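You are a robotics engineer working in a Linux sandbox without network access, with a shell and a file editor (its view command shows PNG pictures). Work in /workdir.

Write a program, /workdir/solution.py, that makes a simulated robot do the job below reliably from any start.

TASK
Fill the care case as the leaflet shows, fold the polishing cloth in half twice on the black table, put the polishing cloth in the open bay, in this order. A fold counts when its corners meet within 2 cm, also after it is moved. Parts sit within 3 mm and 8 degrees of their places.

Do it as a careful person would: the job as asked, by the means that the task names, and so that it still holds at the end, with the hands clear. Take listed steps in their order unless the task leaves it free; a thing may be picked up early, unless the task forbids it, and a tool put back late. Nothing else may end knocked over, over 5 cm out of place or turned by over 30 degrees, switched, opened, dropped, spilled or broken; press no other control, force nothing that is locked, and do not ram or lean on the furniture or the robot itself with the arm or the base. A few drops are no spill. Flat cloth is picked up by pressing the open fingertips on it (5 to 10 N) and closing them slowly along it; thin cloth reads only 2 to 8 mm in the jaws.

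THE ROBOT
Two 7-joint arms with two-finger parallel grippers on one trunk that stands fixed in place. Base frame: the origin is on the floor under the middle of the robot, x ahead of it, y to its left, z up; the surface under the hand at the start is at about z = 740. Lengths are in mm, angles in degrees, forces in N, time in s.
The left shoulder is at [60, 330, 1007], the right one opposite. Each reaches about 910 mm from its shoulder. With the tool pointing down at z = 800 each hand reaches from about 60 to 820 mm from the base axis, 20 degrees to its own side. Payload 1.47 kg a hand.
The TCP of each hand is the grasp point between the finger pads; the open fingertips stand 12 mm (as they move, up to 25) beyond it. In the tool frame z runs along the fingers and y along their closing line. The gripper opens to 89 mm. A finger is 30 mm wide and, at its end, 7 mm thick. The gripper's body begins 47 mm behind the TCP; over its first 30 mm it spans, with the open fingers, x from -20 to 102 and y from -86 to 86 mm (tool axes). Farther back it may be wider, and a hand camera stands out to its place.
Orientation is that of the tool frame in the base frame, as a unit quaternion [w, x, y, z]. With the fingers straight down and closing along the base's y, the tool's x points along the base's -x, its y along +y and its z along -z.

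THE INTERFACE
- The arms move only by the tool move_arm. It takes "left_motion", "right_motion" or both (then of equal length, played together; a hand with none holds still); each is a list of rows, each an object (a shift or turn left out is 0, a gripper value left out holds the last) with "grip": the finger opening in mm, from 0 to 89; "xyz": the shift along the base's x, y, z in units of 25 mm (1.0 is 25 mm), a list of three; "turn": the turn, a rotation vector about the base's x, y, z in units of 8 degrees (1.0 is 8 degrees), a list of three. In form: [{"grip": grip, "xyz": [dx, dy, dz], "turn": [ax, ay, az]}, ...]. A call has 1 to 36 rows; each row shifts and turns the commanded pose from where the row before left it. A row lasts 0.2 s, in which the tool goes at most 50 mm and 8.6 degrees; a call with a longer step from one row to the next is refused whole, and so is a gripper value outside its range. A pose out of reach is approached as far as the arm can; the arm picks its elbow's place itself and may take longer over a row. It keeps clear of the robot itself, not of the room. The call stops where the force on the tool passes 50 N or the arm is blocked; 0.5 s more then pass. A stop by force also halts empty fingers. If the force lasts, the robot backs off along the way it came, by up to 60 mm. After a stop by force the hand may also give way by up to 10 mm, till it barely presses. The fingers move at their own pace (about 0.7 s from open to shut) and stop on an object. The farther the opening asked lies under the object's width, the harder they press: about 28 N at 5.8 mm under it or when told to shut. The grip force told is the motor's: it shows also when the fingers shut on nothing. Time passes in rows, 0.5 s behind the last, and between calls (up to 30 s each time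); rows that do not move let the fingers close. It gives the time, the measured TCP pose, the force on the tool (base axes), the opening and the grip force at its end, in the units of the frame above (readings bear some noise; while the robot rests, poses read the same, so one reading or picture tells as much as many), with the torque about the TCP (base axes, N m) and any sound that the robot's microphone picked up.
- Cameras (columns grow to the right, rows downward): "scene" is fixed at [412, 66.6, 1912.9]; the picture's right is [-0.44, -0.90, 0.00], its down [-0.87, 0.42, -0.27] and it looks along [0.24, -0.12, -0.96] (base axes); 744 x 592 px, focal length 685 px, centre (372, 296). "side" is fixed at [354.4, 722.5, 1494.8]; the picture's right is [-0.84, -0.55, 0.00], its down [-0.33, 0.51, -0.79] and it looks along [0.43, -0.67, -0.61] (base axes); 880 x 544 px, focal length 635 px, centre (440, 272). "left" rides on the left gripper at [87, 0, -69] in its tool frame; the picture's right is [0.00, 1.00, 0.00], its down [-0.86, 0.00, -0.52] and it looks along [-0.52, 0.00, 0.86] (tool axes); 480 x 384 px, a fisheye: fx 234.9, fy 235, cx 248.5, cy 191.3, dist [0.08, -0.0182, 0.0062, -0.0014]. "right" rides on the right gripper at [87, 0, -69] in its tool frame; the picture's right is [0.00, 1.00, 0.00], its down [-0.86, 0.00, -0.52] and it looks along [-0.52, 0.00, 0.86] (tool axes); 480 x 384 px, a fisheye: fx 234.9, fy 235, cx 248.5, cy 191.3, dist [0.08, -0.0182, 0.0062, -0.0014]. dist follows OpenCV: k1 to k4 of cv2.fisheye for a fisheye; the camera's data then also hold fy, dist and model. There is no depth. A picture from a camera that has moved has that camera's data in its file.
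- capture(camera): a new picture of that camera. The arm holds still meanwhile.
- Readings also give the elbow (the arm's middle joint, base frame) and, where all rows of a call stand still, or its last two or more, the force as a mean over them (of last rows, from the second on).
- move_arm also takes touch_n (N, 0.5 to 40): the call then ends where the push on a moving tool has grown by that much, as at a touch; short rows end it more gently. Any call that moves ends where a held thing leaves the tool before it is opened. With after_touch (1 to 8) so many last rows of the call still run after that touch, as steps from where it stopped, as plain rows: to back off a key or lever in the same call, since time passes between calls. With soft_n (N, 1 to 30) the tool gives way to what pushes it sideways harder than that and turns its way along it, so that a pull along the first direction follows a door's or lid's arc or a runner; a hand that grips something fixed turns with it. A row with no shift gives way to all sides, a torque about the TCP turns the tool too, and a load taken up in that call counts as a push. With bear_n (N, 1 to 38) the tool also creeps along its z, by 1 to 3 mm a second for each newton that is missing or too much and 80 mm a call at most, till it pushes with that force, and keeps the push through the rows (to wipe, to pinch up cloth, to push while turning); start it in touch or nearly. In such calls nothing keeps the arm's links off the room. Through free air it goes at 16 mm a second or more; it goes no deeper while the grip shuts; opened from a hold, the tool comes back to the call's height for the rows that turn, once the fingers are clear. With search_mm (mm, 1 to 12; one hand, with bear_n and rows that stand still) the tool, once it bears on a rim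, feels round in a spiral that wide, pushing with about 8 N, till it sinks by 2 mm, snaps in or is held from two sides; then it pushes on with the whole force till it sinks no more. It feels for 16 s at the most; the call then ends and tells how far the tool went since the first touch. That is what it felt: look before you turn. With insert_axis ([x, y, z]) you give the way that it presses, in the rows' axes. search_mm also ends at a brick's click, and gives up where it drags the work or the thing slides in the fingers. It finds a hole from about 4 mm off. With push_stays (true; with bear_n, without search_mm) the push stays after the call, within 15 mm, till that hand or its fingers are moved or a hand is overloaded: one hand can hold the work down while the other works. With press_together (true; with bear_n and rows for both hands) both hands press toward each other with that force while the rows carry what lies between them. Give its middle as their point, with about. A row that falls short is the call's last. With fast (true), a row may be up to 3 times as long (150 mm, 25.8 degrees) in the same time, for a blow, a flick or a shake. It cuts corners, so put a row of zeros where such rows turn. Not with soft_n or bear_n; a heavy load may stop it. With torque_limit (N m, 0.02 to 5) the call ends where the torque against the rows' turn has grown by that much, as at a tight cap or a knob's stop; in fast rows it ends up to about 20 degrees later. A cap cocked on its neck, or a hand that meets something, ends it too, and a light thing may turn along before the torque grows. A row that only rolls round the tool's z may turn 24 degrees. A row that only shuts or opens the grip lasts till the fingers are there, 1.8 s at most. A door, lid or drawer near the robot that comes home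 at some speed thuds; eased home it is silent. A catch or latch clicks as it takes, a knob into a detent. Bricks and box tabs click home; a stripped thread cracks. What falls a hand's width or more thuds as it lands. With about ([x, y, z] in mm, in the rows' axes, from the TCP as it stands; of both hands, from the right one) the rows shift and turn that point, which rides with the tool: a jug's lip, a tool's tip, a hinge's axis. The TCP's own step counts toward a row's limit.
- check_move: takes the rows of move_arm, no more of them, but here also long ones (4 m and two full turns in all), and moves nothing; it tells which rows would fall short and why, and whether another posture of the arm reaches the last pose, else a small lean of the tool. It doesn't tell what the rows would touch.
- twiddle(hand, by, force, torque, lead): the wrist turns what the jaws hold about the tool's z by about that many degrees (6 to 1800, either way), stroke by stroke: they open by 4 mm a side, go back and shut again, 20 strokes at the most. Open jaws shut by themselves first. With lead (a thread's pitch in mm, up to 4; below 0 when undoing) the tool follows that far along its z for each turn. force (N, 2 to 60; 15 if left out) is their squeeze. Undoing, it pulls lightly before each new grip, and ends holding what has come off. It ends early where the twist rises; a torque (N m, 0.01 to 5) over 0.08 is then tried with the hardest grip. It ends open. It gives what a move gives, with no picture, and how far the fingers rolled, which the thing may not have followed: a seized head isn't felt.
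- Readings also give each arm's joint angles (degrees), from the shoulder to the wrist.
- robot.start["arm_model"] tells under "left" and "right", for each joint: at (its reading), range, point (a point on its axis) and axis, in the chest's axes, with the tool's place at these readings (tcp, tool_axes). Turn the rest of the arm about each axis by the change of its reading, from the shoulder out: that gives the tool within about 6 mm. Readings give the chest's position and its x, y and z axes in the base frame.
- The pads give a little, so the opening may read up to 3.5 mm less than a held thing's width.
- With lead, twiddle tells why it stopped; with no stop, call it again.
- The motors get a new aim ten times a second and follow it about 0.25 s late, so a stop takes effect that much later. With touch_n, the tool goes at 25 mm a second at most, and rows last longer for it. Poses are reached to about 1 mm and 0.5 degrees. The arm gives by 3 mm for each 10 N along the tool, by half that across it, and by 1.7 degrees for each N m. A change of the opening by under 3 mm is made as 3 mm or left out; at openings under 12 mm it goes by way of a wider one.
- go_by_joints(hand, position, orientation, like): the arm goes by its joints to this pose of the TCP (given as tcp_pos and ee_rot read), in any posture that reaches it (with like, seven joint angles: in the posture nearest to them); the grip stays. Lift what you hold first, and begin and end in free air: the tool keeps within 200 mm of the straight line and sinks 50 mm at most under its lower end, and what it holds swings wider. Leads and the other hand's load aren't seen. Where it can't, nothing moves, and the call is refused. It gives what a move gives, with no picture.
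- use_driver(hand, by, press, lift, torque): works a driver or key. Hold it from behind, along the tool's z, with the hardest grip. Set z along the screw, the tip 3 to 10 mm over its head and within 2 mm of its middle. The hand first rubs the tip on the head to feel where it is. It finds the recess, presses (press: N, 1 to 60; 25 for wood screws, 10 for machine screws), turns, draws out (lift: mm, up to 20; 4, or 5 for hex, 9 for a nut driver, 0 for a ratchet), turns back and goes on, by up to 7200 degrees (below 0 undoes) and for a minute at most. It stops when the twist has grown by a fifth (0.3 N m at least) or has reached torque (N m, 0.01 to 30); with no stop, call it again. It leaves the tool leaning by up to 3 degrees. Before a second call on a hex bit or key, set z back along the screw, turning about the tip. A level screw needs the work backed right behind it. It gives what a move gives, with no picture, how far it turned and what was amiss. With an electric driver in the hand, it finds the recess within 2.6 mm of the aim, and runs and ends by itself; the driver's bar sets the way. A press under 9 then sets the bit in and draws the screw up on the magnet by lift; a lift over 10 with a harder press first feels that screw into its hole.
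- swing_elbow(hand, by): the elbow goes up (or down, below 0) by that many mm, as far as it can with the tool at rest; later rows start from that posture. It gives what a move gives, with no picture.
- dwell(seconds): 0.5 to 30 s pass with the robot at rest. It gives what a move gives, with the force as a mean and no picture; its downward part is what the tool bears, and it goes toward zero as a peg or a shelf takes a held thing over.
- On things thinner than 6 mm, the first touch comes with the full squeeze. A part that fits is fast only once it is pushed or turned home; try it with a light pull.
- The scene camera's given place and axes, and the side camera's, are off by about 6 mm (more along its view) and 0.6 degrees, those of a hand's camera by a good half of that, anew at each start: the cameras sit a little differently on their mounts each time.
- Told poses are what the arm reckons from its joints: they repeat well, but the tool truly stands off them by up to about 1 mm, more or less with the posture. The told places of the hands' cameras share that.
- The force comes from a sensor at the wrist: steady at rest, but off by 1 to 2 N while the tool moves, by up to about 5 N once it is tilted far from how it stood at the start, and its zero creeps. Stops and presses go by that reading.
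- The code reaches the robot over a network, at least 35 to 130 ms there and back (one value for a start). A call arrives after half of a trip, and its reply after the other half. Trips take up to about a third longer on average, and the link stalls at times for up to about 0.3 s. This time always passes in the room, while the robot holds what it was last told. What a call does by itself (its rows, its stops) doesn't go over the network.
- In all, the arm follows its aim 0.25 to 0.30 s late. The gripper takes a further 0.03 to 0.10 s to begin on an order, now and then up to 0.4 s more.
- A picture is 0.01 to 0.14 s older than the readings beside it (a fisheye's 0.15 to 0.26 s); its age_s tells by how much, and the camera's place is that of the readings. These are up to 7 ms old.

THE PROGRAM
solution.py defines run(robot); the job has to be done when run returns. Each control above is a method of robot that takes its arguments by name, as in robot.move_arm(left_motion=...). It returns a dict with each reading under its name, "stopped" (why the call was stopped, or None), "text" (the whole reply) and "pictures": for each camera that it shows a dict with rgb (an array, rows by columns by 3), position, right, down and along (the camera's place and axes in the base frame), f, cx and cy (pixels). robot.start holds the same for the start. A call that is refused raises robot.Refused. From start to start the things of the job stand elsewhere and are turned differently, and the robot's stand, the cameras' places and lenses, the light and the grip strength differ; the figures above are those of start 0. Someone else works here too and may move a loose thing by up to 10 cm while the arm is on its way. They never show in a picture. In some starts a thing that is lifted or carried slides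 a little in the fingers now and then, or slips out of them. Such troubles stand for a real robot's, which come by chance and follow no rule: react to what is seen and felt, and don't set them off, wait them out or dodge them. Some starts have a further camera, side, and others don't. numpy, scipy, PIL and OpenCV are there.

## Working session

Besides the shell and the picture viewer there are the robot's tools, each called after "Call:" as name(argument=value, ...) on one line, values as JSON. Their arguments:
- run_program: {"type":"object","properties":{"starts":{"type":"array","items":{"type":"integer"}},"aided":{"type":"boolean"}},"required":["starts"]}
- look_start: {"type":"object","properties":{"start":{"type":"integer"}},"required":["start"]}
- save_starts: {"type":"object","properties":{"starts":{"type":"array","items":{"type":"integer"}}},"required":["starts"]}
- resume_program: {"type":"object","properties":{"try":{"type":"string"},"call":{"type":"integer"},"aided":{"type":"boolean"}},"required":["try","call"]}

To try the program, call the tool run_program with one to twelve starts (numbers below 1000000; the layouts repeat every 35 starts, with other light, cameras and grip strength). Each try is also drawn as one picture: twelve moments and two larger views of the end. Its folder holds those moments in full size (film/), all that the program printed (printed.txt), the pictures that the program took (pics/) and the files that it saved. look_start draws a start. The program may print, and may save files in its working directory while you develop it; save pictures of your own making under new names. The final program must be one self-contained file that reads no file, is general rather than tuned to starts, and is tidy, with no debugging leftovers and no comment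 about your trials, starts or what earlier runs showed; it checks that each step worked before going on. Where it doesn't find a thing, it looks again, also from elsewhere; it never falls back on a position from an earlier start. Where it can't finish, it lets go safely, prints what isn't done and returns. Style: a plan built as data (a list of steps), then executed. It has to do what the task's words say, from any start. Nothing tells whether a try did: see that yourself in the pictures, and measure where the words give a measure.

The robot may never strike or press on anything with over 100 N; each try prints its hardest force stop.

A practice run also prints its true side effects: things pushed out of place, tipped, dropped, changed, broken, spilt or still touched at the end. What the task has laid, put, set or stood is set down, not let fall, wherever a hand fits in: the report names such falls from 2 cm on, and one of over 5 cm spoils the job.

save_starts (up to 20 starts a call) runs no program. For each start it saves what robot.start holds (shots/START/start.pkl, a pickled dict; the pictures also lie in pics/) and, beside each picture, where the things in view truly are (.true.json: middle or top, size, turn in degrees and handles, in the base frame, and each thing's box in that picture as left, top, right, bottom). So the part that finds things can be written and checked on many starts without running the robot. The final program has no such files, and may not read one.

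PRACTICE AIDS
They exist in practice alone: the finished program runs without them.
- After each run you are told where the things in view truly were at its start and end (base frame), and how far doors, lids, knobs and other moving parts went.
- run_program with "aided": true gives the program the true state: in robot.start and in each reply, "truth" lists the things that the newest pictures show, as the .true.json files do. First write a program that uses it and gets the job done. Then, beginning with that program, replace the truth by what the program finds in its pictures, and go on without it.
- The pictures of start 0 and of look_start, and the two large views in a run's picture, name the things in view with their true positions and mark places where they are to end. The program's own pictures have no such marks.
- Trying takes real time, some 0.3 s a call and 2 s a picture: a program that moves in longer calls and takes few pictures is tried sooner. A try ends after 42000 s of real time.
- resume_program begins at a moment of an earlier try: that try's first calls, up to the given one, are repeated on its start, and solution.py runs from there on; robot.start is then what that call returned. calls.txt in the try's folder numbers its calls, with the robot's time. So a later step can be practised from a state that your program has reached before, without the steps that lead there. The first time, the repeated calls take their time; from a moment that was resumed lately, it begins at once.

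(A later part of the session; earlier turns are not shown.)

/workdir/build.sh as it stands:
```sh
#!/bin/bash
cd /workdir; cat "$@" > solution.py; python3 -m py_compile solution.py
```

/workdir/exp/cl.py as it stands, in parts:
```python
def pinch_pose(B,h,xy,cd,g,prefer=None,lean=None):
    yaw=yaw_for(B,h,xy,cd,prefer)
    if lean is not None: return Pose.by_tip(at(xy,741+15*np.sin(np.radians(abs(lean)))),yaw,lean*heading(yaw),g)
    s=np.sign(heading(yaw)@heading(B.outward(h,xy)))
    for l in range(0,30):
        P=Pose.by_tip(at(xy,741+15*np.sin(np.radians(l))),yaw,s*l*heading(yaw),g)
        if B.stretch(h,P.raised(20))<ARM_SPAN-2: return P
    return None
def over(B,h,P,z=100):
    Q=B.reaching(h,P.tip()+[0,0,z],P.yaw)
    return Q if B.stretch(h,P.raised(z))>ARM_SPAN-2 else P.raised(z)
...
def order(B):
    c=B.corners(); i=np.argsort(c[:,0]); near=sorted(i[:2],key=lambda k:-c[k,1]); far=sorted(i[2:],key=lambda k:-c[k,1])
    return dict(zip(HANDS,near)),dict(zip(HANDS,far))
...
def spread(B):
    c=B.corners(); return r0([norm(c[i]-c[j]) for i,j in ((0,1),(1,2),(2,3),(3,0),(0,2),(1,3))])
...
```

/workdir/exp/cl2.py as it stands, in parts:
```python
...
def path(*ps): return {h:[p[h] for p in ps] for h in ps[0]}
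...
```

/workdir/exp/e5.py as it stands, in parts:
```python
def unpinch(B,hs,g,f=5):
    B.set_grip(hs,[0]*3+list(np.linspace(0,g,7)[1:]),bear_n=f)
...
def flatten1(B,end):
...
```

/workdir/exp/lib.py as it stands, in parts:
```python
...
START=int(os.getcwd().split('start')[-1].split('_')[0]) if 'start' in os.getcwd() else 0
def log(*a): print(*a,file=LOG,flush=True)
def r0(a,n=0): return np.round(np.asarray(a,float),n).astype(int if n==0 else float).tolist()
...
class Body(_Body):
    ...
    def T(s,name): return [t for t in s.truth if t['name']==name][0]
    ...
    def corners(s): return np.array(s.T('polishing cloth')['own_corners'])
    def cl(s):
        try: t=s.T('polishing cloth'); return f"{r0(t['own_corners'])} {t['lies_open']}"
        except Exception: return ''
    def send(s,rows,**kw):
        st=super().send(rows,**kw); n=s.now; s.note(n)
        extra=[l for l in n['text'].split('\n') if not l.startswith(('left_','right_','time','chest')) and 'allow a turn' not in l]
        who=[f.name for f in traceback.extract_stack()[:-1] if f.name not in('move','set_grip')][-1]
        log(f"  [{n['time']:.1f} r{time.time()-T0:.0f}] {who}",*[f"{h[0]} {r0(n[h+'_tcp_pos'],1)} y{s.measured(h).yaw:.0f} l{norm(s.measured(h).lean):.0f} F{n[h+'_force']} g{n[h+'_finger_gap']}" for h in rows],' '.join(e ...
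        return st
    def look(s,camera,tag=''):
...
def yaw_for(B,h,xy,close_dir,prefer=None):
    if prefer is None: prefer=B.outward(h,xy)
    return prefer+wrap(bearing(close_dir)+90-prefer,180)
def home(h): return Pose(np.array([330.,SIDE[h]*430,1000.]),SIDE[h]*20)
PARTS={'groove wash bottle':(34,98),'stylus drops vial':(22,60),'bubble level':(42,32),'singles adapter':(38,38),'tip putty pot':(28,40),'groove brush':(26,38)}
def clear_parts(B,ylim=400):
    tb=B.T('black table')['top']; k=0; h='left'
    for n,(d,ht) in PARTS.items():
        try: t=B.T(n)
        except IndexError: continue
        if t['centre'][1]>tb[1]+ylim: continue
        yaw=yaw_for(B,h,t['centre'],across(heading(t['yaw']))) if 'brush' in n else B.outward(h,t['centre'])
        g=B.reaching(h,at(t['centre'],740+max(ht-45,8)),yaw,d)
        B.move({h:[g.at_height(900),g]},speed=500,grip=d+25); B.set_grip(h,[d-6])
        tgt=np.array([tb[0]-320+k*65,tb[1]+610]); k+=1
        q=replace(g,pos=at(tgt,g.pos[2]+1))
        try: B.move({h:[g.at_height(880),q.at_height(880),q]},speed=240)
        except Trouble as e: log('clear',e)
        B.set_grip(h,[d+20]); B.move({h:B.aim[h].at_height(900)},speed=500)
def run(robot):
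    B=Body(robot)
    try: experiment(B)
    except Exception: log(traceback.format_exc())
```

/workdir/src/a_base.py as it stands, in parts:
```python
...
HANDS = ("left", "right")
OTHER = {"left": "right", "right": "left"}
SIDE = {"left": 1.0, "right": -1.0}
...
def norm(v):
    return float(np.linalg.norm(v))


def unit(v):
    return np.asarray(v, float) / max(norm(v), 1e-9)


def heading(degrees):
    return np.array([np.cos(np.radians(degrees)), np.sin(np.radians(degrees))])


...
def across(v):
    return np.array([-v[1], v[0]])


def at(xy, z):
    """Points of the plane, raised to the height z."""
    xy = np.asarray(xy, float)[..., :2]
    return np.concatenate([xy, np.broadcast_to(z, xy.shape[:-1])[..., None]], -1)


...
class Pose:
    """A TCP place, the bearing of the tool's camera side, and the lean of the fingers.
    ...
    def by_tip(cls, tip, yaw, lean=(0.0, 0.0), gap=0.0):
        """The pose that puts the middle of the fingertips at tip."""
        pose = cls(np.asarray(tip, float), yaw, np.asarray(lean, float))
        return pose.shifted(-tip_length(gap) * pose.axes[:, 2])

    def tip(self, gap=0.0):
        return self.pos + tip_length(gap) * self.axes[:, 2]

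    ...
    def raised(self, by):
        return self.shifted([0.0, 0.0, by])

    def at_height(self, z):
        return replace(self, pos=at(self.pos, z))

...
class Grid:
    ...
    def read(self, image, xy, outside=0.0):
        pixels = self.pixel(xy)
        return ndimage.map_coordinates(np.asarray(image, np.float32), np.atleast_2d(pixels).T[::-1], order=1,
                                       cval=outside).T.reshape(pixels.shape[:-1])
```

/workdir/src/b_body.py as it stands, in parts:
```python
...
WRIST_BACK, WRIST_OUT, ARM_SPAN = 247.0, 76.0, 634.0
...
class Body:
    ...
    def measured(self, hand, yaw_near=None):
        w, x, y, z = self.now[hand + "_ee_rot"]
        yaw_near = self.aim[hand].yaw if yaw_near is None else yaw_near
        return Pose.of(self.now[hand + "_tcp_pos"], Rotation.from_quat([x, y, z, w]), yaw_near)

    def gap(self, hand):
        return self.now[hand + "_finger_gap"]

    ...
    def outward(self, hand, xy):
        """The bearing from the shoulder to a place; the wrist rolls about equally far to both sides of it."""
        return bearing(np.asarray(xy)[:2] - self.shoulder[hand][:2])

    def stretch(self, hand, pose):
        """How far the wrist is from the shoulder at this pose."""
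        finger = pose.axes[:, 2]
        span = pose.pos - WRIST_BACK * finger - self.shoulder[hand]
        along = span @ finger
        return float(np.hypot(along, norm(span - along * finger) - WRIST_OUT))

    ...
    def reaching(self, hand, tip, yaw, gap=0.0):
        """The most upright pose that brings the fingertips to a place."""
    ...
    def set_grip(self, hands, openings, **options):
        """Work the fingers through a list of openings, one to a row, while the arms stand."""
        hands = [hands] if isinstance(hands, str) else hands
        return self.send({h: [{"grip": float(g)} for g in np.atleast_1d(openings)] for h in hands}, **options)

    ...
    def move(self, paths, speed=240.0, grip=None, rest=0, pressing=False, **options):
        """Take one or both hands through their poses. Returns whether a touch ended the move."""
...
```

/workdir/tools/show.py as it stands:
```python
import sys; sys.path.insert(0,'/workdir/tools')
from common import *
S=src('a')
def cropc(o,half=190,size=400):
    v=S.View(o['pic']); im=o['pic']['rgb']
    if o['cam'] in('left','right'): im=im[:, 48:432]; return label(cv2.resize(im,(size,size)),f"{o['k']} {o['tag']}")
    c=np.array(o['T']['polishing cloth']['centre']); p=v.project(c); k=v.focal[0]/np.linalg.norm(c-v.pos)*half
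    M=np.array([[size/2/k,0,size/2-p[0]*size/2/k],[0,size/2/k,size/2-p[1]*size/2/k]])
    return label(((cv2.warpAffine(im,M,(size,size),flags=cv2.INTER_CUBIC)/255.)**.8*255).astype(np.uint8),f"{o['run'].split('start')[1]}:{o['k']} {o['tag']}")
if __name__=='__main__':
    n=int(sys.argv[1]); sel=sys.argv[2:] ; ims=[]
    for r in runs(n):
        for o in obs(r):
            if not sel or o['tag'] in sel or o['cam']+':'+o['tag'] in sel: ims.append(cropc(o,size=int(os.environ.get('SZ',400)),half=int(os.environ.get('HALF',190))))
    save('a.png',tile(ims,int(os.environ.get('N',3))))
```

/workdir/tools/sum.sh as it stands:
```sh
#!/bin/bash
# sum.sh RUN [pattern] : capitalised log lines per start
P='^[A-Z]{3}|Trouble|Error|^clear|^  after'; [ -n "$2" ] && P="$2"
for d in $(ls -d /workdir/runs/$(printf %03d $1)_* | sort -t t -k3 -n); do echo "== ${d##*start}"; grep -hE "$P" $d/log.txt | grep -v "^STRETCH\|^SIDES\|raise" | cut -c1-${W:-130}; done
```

View /workdir/view/a.png

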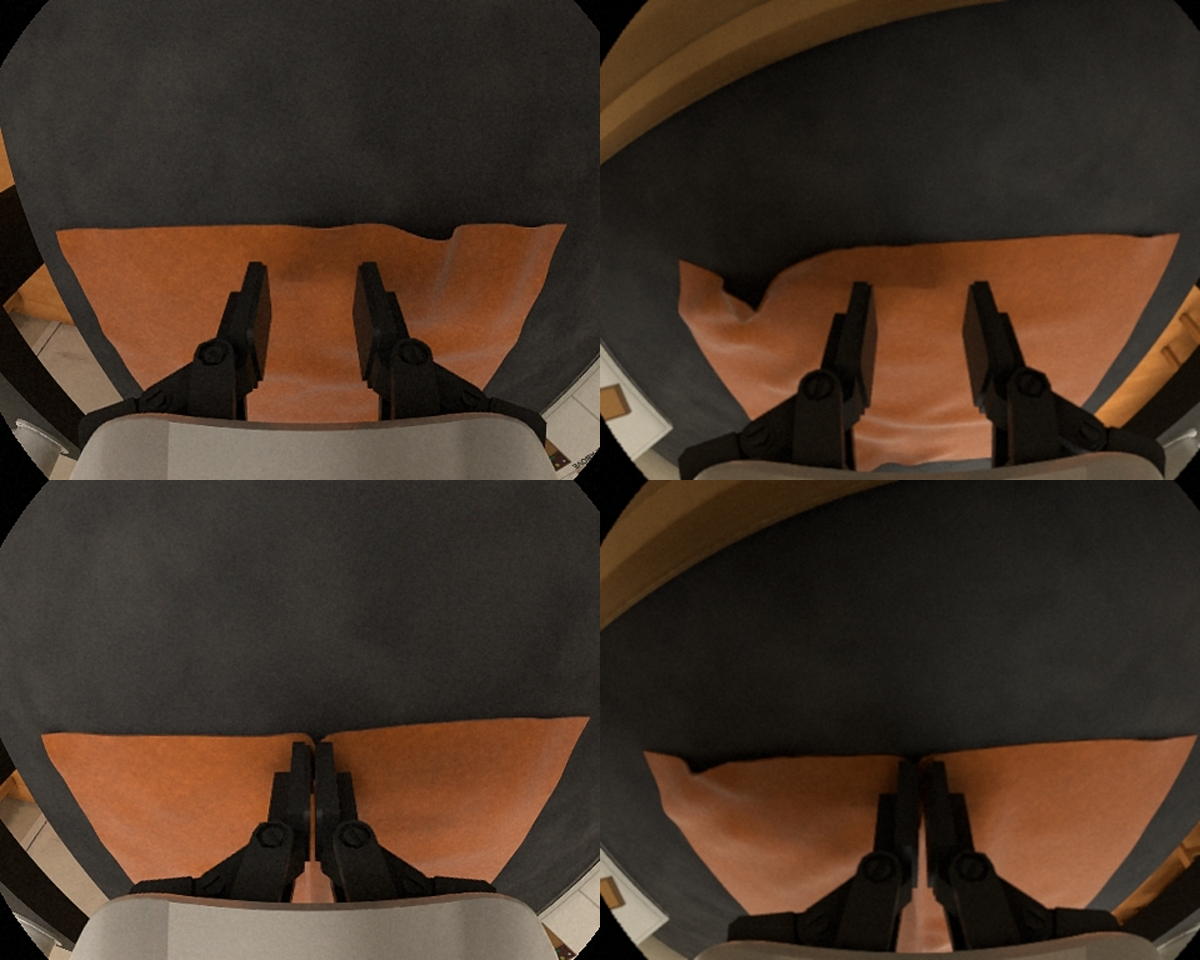

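```bash
cd /workdir; python - <<'E'
import re,glob,numpy as np
D=[];A=[]
for f in glob.glob(f'runs/0*/log.txt'):
    for l in open(f):
        m=re.search(r'(\[\[-?\d+, -?\d+, \d+\](, \[-?\d+, -?\d+, \d+\]){3}\]) (0\.\d+|1\.0)',l)
        if m:
            c=np.array(eval(m.group(1)),float); d=[np.linalg.norm(c[i]-c[j]) for i,j in ((0,1),(1,2),(2,3),(3,0),(0,2),(1,3))]
            A.append(d)
            if float(m.group(3))>.85: D.append(d)
print(len(D),np.percentile(D,[50,90,100],axis=0).round().tolist()); print(np.percentile(A,[99,100],axis=0).round().tolist())
E
grep -B4 -A1 "^STRETCH" runs/010_start36/log.txt | cut -c1-420 | tail -4;  grep -h "PINCH1\|HANG" -B1 runs/010_start71/log.txt | cut -c1-250 | tail -3; tail -12 runs/010_start39/log.txt | head -3 | cut -c1-330
```

```text
349 [[294.0, 272.0, 280.0, 276.0, 404.0, 382.0], [295.0, 306.0, 292.0, 302.0, 425.0, 409.0], [298.0, 309.0, 297.0, 311.0, 430.0, 418.0]]
[[298.0, 308.0, 295.0, 307.0, 426.0, 415.0], [298.0, 309.0, 297.0, 311.0, 430.0, 418.0]]
  [65.1 r345] hang_lay l [453.8, 155.5, 1084.8] y92 l0 F[-0.2, 0.2, 0.0] g2.9 r [454.4, -35.6, 1084.6] y12 l0 F[0.1, -0.3, -0.6] g2.5  [[406, -101, 818], [461, 155, 795], [461, 157, 1043], [463, -44, 1042]] 0.19
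  [67.5 r368] hang_lay l [454.8, 190.1, 1084.5] y92 l0 F[-0.1, -0.5, 0.0] g2.9 r [454.8, -69.3, 1084.1] y12 l0 F[-0.2, 0.6, -0.4] g2.5 stopped in row 9 (right hand): the force on the tool changed by as much as was asked; the commanded pose now lies on the row's line, as far along as the tool got [[442, -99, 811], [431, 172, 791], [464, 190, 1045], [464, -79, 1042]] 0.16
STRETCH 256.4 {'left': np.float64(92.13488596036814), 'right': np.float64(12.367245901060244)}
  [71.5 r403] hang_lay l [670.2, 172.9, 770.4] y92 l0 F[-0.6, 0.2, 0.1] g2.9 r [669.7, -53.6, 770.6] y12 l0 F[0.2, -0.4, 0.3] g2.5  [[425, -118, 741], [419, 176, 744], [685, 176, 744], [681, -71, 741]] 0.88
PINCH1 left 2.8 [123, 84]
  pic 6 left pinched1
PINCH1 right 2.8 [96, 126]
    near,far=fold_1(B,g,f,0)
             ~~~~~~^^^^^^^^^
  File "solution.py", line 625, in fold_1
```

```bash
cd /workdir; SZ=300 N=4 HALF=150 python tools/show.py 10 hang2 fold2 pinched3 fold3
```

```text
(no output)
```

View /workdir/view/a.png

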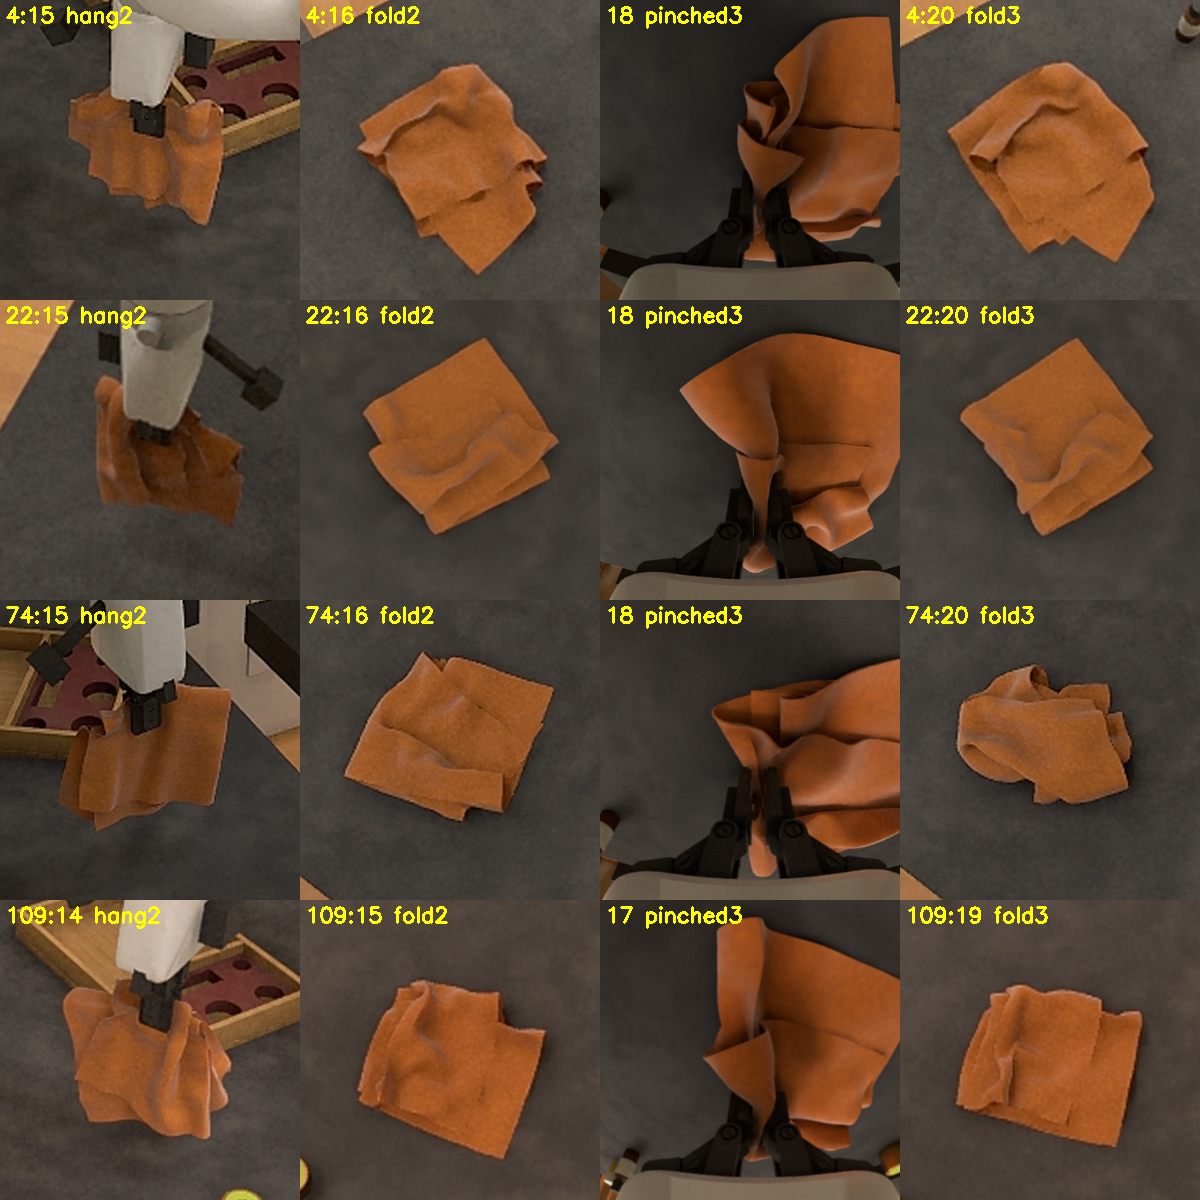

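```bash
cd /workdir
cat > exp/cl3.py <<'E'
def press_close(B,Ps,g,f,n=10):
    B.move({h:P.raised(3) for h,P in Ps.items()},speed=50,pressing=True,grip=g)
    B.set_grip(list(Ps),[g]*5+list(np.linspace(g,0,n+1)[1:])+[0,0],bear_n=f)
    try: B.move({h:P.raised(12) for h,P in Ps.items()},speed=50,rest=2)
    except Trouble as e: log('LIFT',e)
def stroke(B,xy,by,yaws,f=3,g=0):
    Ps={h:B.reaching(h,at(xy[h],741),yaws[h],g) for h in xy}
    B.move({h:[over(B,h,P,60),P.raised(12)] for h,P in Ps.items()},grip=g,speed=400)
    B.move({h:P.raised(2) for h,P in Ps.items()},speed=50,pressing=True)
    n=max(int(max(norm(b) for b in by.values())/8),2)
    B.send({h:[{}]*4+[{'xyz':[*(by[h]/n/25),0]}]*n for h in Ps},bear_n=f)
    for h in Ps: B.aim[h]=B.measured(h)
    B.move({h:over(B,h,B.aim[h],50) for h in Ps},speed=200)
def leaned(B,h,tip,yaw,lean):
    P=Pose.by_tip(tip,yaw,lean); out=heading(B.outward(h,tip))
    while B.stretch(h,P)>ARM_SPAN-4 and norm(lean)<45: lean=lean+out; P=Pose.by_tip(tip,yaw,lean)
    return P
def drag_lay(B,tips,yaws,d,hang,start,drop=175,lean=35,tag=''):
    def both(s,z,l=0): return {h:leaned(B,h,at(tips[h]+d*(s+start),740+z),yaws[h],-d*l) for h in tips}
    B.move(path(both(-start,hang+25),both(-25,hang+30)),speed=120,rest=3); B.look('side','hang'+tag)
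    log('HANG',[B.gap(h) for h in tips],r0(740+hang+30-B.corners()[:,2]))
    B.move(path(both(0,hang),both(90,60,lean/2),both(150,18,lean),both(drop,12,lean)),speed=120)
    B.set_grip(list(tips),[26])
    B.move(path(both(drop+25,16,lean),both(drop+45,45,lean),both(drop+45,90,0)),speed=120)
    B.move({h:home(h) for h in tips},speed=400); B.look('scene','fold'+tag)
def smooth_far(B,f=3):
    near,far=order(B); c=B.corners()[:,:2]; m=c.mean(0)
    d={h:unit(c[far[h]]-m) for h in HANDS}
    stroke(B,{h:c[far[h]]-d[h]*20 for h in HANDS},{h:unit(c[far[h]]-c[near[h]]+.35*(c[far[h]]-c[far[OTHER[h]]]))*32 for h in HANDS},{h:0 for h in HANDS},f)
    log('SMOOTH',spread(B),B.cl())
def fold_1(B,g,f,off=0,L=None):
    near,far=order(B); c=B.corners()[:,:2]
    v=unit(c[near['left']]-c[near['right']]); u=-across(v)
    L=L or max(norm(c[far[h]]-c[near[h]]) for h in HANDS)
    Ps={h:pinch_pose(B,h,c[near[h]]+unit(c[far[h]]-c[near[h]])*(L/2+off)-SIDE[h]*v*16,u,g,SIDE[h]*80) for h in HANDS}
    B.move({h:[over(B,h,P,70),P.raised(25)] for h,P in Ps.items()},grip=g,speed=400)
    press_close(B,Ps,g,f)
    e=B.corners()[:,:2]
    log('PINCH1',g,f,[(B.gap(h),r0([(Ps[h].pos[:2]-e[near[h]])@u,(e[far[h]]-Ps[h].pos[:2])@u])) for h in HANDS])
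    x0=B.T('black table')['top'][0]-355
    drag_lay(B,{h:Ps[h].tip(g)[:2] for h in HANDS},{h:Ps[h].yaw for h in HANDS},-u,140,(Ps['left'].pos[0]+Ps['right'].pos[0])/2-(x0+250),tag='1')
    e=B.corners()
    log('FOLD1',[r0(e[far[h]]-e[near[h]]) for h in HANDS],B.T('polishing cloth')['top_z'])
    return near,far
def fold_2(B,near,far,g,f,ins,off=0):
    h='left'
    c=B.corners()[:,:2]; L=(c[near['left']]+c[far['left']])/2; R=(c[near['right']]+c[far['right']])/2
    v=unit(L-R); u=-across(v); p=(L+R)/2-u*ins+v*off
    P=pinch_pose(B,h,p,v,g,0)
    B.move({h:[over(B,h,P,70),P.raised(25)]},grip=g,speed=400); B.look(h,'hover2')
    press_close(B,{h:P},g,f); e=B.corners()[:,:2]
    log('PINCH2',g,f,B.gap(h),r0([(e[k]-p)@v for k in (near['left'],far['left'],near['right'],far['right'])]))
    B.look(h,'pinched2')
    drag_lay(B,{h:p},{h:P.yaw},v,130,-90,tag='2')
    log('FOLD2',spread(B),B.cl(),B.T('polishing cloth')['top_z'])
    return u,v,p
def carry(B,u,v,p,g,ins):
    h='left'; m=B.corners()[:,:2].mean(0); q=m+v*(138-ins); q+=u*((p-q)@u)
    P=pinch_pose(B,h,q,v,g,0)
    B.move({h:[over(B,h,P,70),P.raised(25)]},grip=g,speed=400); B.look(h,'hover3')
    press_close(B,{h:P},g,10); B.look(h,'pinched3')
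    drag_lay(B,{h:q},{h:P.yaw},v,120,-150,tag='3',drop=160,lean=20)
    log('CARRY',spread(B),B.cl(),B.T('polishing cloth')['top_z'])
E
cat > exp/e6.py <<'E'
def experiment(B):
    smooth_far(B)
    near,far=fold_1(B,76,10)
    u,v,p=fold_2(B,near,far,80,13,70)
    carry(B,u,v,p,60,12)
E
./build.sh src/a_base.py src/b_body.py exp/lib.py exp/cl.py exp/cl2.py exp/cl3.py exp/e6.py; python -c "import solution"; rm -f log.txt
```

```text
(no output)
```

Call:
resume_program(try="006_start136", call=41, aided=true)

```text
start 136: the program ran to its end; ended at 178 s after 41 calls; force stops 0; side effects: none; picture: runs/011_start136/film.png
truly, at the start (base frame, mm): care case middle [632.0, -393.0, 760.0], turned 153.0 degrees; groove wash bottle middle [508.0, 139.0, 789.0], turned 90.0 degrees; stylus drops vial middle [702.0, -60.0, 770.0], turned -84.0 degrees; bubble level middle [653.0, 209.0, 756.0], turned -126.0 degrees; singles adapter middle [500.0, 333.0, 759.0], turned 95.0 degrees; tip putty pot middle [451.0, 169.0, 760.0], turned -33.0 degrees; groove brush middle [693.0, 453.0, 759.0], turned -144.0 degrees; polishing cloth middle [600.0, 5.0, 756.0], its own corners [[579.0, 116.0, 741.0], [599.0, 19.0, 741.0], [704.0, -102.0, 741.0], [492.0, -45.0, 741.0]], 30% lying open; black table top [750.0, -70.0, 740.0], turned -90.0 degrees; open bay top [660.0, -339.0, 748.0], turned 153.0 degrees
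truly, at the end (base frame, mm): care case middle [632.0, -393.0, 760.0], turned 153.0 degrees; groove wash bottle middle [430.0, 541.0, 789.0], turned 90.0 degrees; stylus drops vial middle [499.0, 538.0, 770.0], turned -85.0 degrees; bubble level middle [561.0, 541.0, 756.0], turned -126.0 degrees; singles adapter middle [500.0, 333.0, 759.0], turned 95.0 degrees; tip putty pot middle [626.0, 541.0, 760.0], turned -33.0 degrees; groove brush middle [693.0, 453.0, 759.0], turned -144.0 degrees; polishing cloth middle [521.0, 101.0, 747.0], its own corners [[591.0, 21.0, 745.0], [592.0, 29.0, 745.0], [597.0, 26.0, 741.0], [540.0, 34.0, 748.0]], 24% lying open; black table top [750.0, -70.0, 740.0], turned -90.0 degrees; open bay top [660.0, -339.0, 748.0], turned 153.0 degrees
```

```bash
cd /workdir; W=170 tools/sum.sh 11; SZ=300 N=4 HALF=170 python tools/show.py 11
```

```text
== 136
SMOOTH [293, 315, 297, 314, 435, 428] [[447, -105, 744], [453, 188, 744], [768, 188, 741], [761, -109, 742]] 1.0
PINCH1 76 10 [(2.9, [123, 126]), (2.9, [123, 122])]
HANG [2.9, 2.9] [128, 128, 130, 125]
FOLD1 [[6, 5, 2], [-1, 1, 3]] 765.0
PINCH2 80 13 4.0 [114, 118, -117, -112]
HANG [4.0] [122, 120, 121, 117]
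FOLD2 [4, 15, 43, 29, 17, 29] [[589, 5, 744], [589, 9, 743], [602, 16, 741], [561, 7, 750]] 0.25 773.0
HANG [4.4] [123, 119, 133, 105]
CARRY [8, 7, 58, 53, 9, 52] [[591, 21, 745], [592, 29, 745], [597, 26, 741], [540, 34, 748]] 0.24 773.0
```

View /workdir/view/a.png

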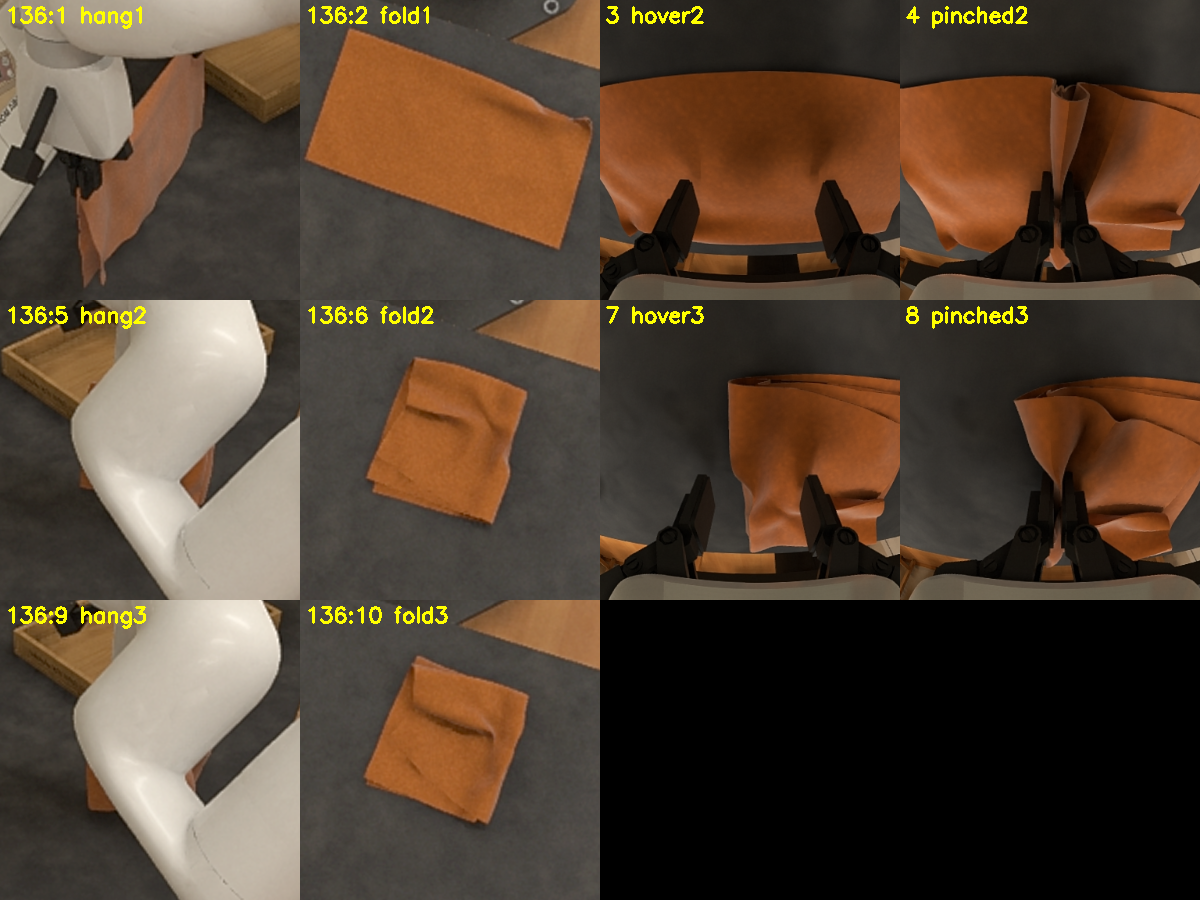

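```bash
cd /workdir
for s in 1 26 27; do grep -B2 -A2 "^clear the left" runs/010_start$s/log.txt | cut -c1-260; done
```

```text
  [25.5 r67] clear_parts l [752.6, 194.0, 772.1] y-11 l0 F[-0.1, -0.1, 0.0] g27.6  
  [29.3 r81] clear_parts l [562.7, 592.0, 783.0] y-11 l0 F[-3.6, -1.7, 15.5] g27.6  
clear the left arm fell short of its aim
  [30.7 r85] clear_parts l [562.4, 592.2, 782.7] y-11 l0 F[-0.5, 0.3, -0.4] g48.0  
  [32.1 r88] clear_parts l [560.2, 590.3, 890.3] y-11 l0 F[0.0, 0.1, -0.3] g48.0  
  [56.2 r171] clear_parts l [469.4, 28.0, 772.4] y44 l0 F[0.3, -0.1, 0.2] g26.0  
  [60.4 r188] clear_parts l [746.1, 528.1, 874.0] y44 l0 F[0.5, -0.6, -0.4] g26.0 left hand out of reach, approached as far as the arm can: row 16 (row 16: the arm is stretched; short by 29.0 mm and 0.0 degrees) 
clear the left arm fell short of its aim
  [61.3 r190] clear_parts l [746.3, 528.0, 874.4] y44 l0 F[0.4, 0.0, 0.1] g46.0 heard: thud 
  [62.5 r193] clear_parts l [744.4, 528.2, 885.4] y44 l0 F[0.3, -0.3, 0.0] g46.0 left hand out of reach, approached as far as the arm can: row 2 (row 2: the arm is stretched; short by 12.0 mm and 0.0 degrees) 
  [54.7 r153] clear_parts l [748.3, 359.2, 774.4] y-33 l0 F[-0.7, -0.4, 2.3] g25.8  
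  [56.9 r161] clear_parts l [750.4, 510.3, 879.4] y-33 l0 F[0.1, 0.0, -0.3] g25.8 left hand out of reach, approached as far as the arm can: row 7 (row 7: the arm is stretched; short by 29.0 mm and 0.0 degrees) 
clear the left arm fell short of its aim
  [58.0 r163] clear_parts l [750.7, 509.8, 880.4] y-33 l0 F[0.0, 0.0, -0.2] g45.9 heard: thud 
  [59.0 r165] clear_parts l [749.3, 509.1, 888.9] y-33 l0 F[0.1, -0.2, -0.7] g45.9 left hand out of reach, approached as far as the arm can: row 2 (row 2: the arm is stretched; short by 9.0 mm and 0.0 degrees) 
```

```bash
cd /workdir; python - <<'E'
s=open('exp/lib.py').read()
a=s.index('def clear_parts'); b=s.index('def run(robot)')
s=s[:a]+'''def clear_parts(B,ylim=400):
    tb=B.T('black table')['top']; h='left'; lim=max(tb[1]+ylim-20,330)
    spots=[np.array([tb[0]-325+k*70,tb[1]+y]) for y in (600,520) for k in range(4)]
    for n,(d,ht) in list(PARTS.items())*2:
        try: t=B.T(n)
        except IndexError: continue
        if t['centre'][1]>lim or t['centre'][2]<740: continue
        if t.get('tilt',0)>20: ht=30
        yaw=yaw_for(B,h,t['centre'],across(heading(t['yaw']))) if 'brush' in n else B.outward(h,t['centre'])
        g=B.reaching(h,at(t['centre'],740+max(ht-45,8)),yaw,d)
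        try:
            B.move({h:[B.reaching(h,g.tip()+[0,0,110],yaw),g]},speed=500,grip=d+25); B.set_grip(h,[d-6])
            free=[p for p in spots if all(norm(p-u['centre'][:2])>62 for u in B.truth if u['name'] in PARTS)]
            q=replace(g,pos=at(free[0],g.pos[2]+2))
            B.move({h:[B.reaching(h,g.tip()+[0,0,110],yaw),q.at_height(880),q]},speed=400)
        except Trouble as e: log('clear',n,e)
        B.set_grip(h,[d+20]); B.move({h:B.reaching(h,at(B.aim[h].pos,880),B.aim[h].yaw)},speed=500); B.look('scene','cleared')
'''+s[b:]
open('exp/lib.py','w').write(s)
s=open('exp/e5.py').read()
a=s.index('def unpinch'); b=s.index('def press_close')
open('exp/cl4.py','w').write(s[a:b])
E
cat > exp/e7.py <<'E'
STARTS=[1,36,71,4,39,22,13,16,20,23,8,6]
def experiment(B):
    k=STARTS.index(START)
    flatten1(B,1)
    for i in range(2):
        smooth_far(B)
        if B.T('polishing cloth')['lies_open']>=.99: break
    near,far=fold_1(B,76,10)
    g,f,ins=[(80,13,45),(42,15,70),(42,15,45),(80,9,58)][k%4]
    log('VAR',g,f,ins)
    u,v,p=fold_2(B,near,far,g,f,ins)
    carry(B,u,v,p,[60,40,50][k%3],[12,4,18][k%3])
E
sed -i 's/drag_lay(B,{h:p},{h:P.yaw},v,130,-90,tag=.2.)/drag_lay(B,{h:p},{h:P.yaw},v,125 if g>60 else 140,-90,tag="2",drop=160 if g>60 else 175)/' exp/cl3.py
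./build.sh src/a_base.py src/b_body.py exp/lib.py exp/cl.py exp/cl2.py exp/cl4.py exp/cl3.py exp/e7.py; python -c "import solution"; rm -f log.txt
```

```text
(no output)
```

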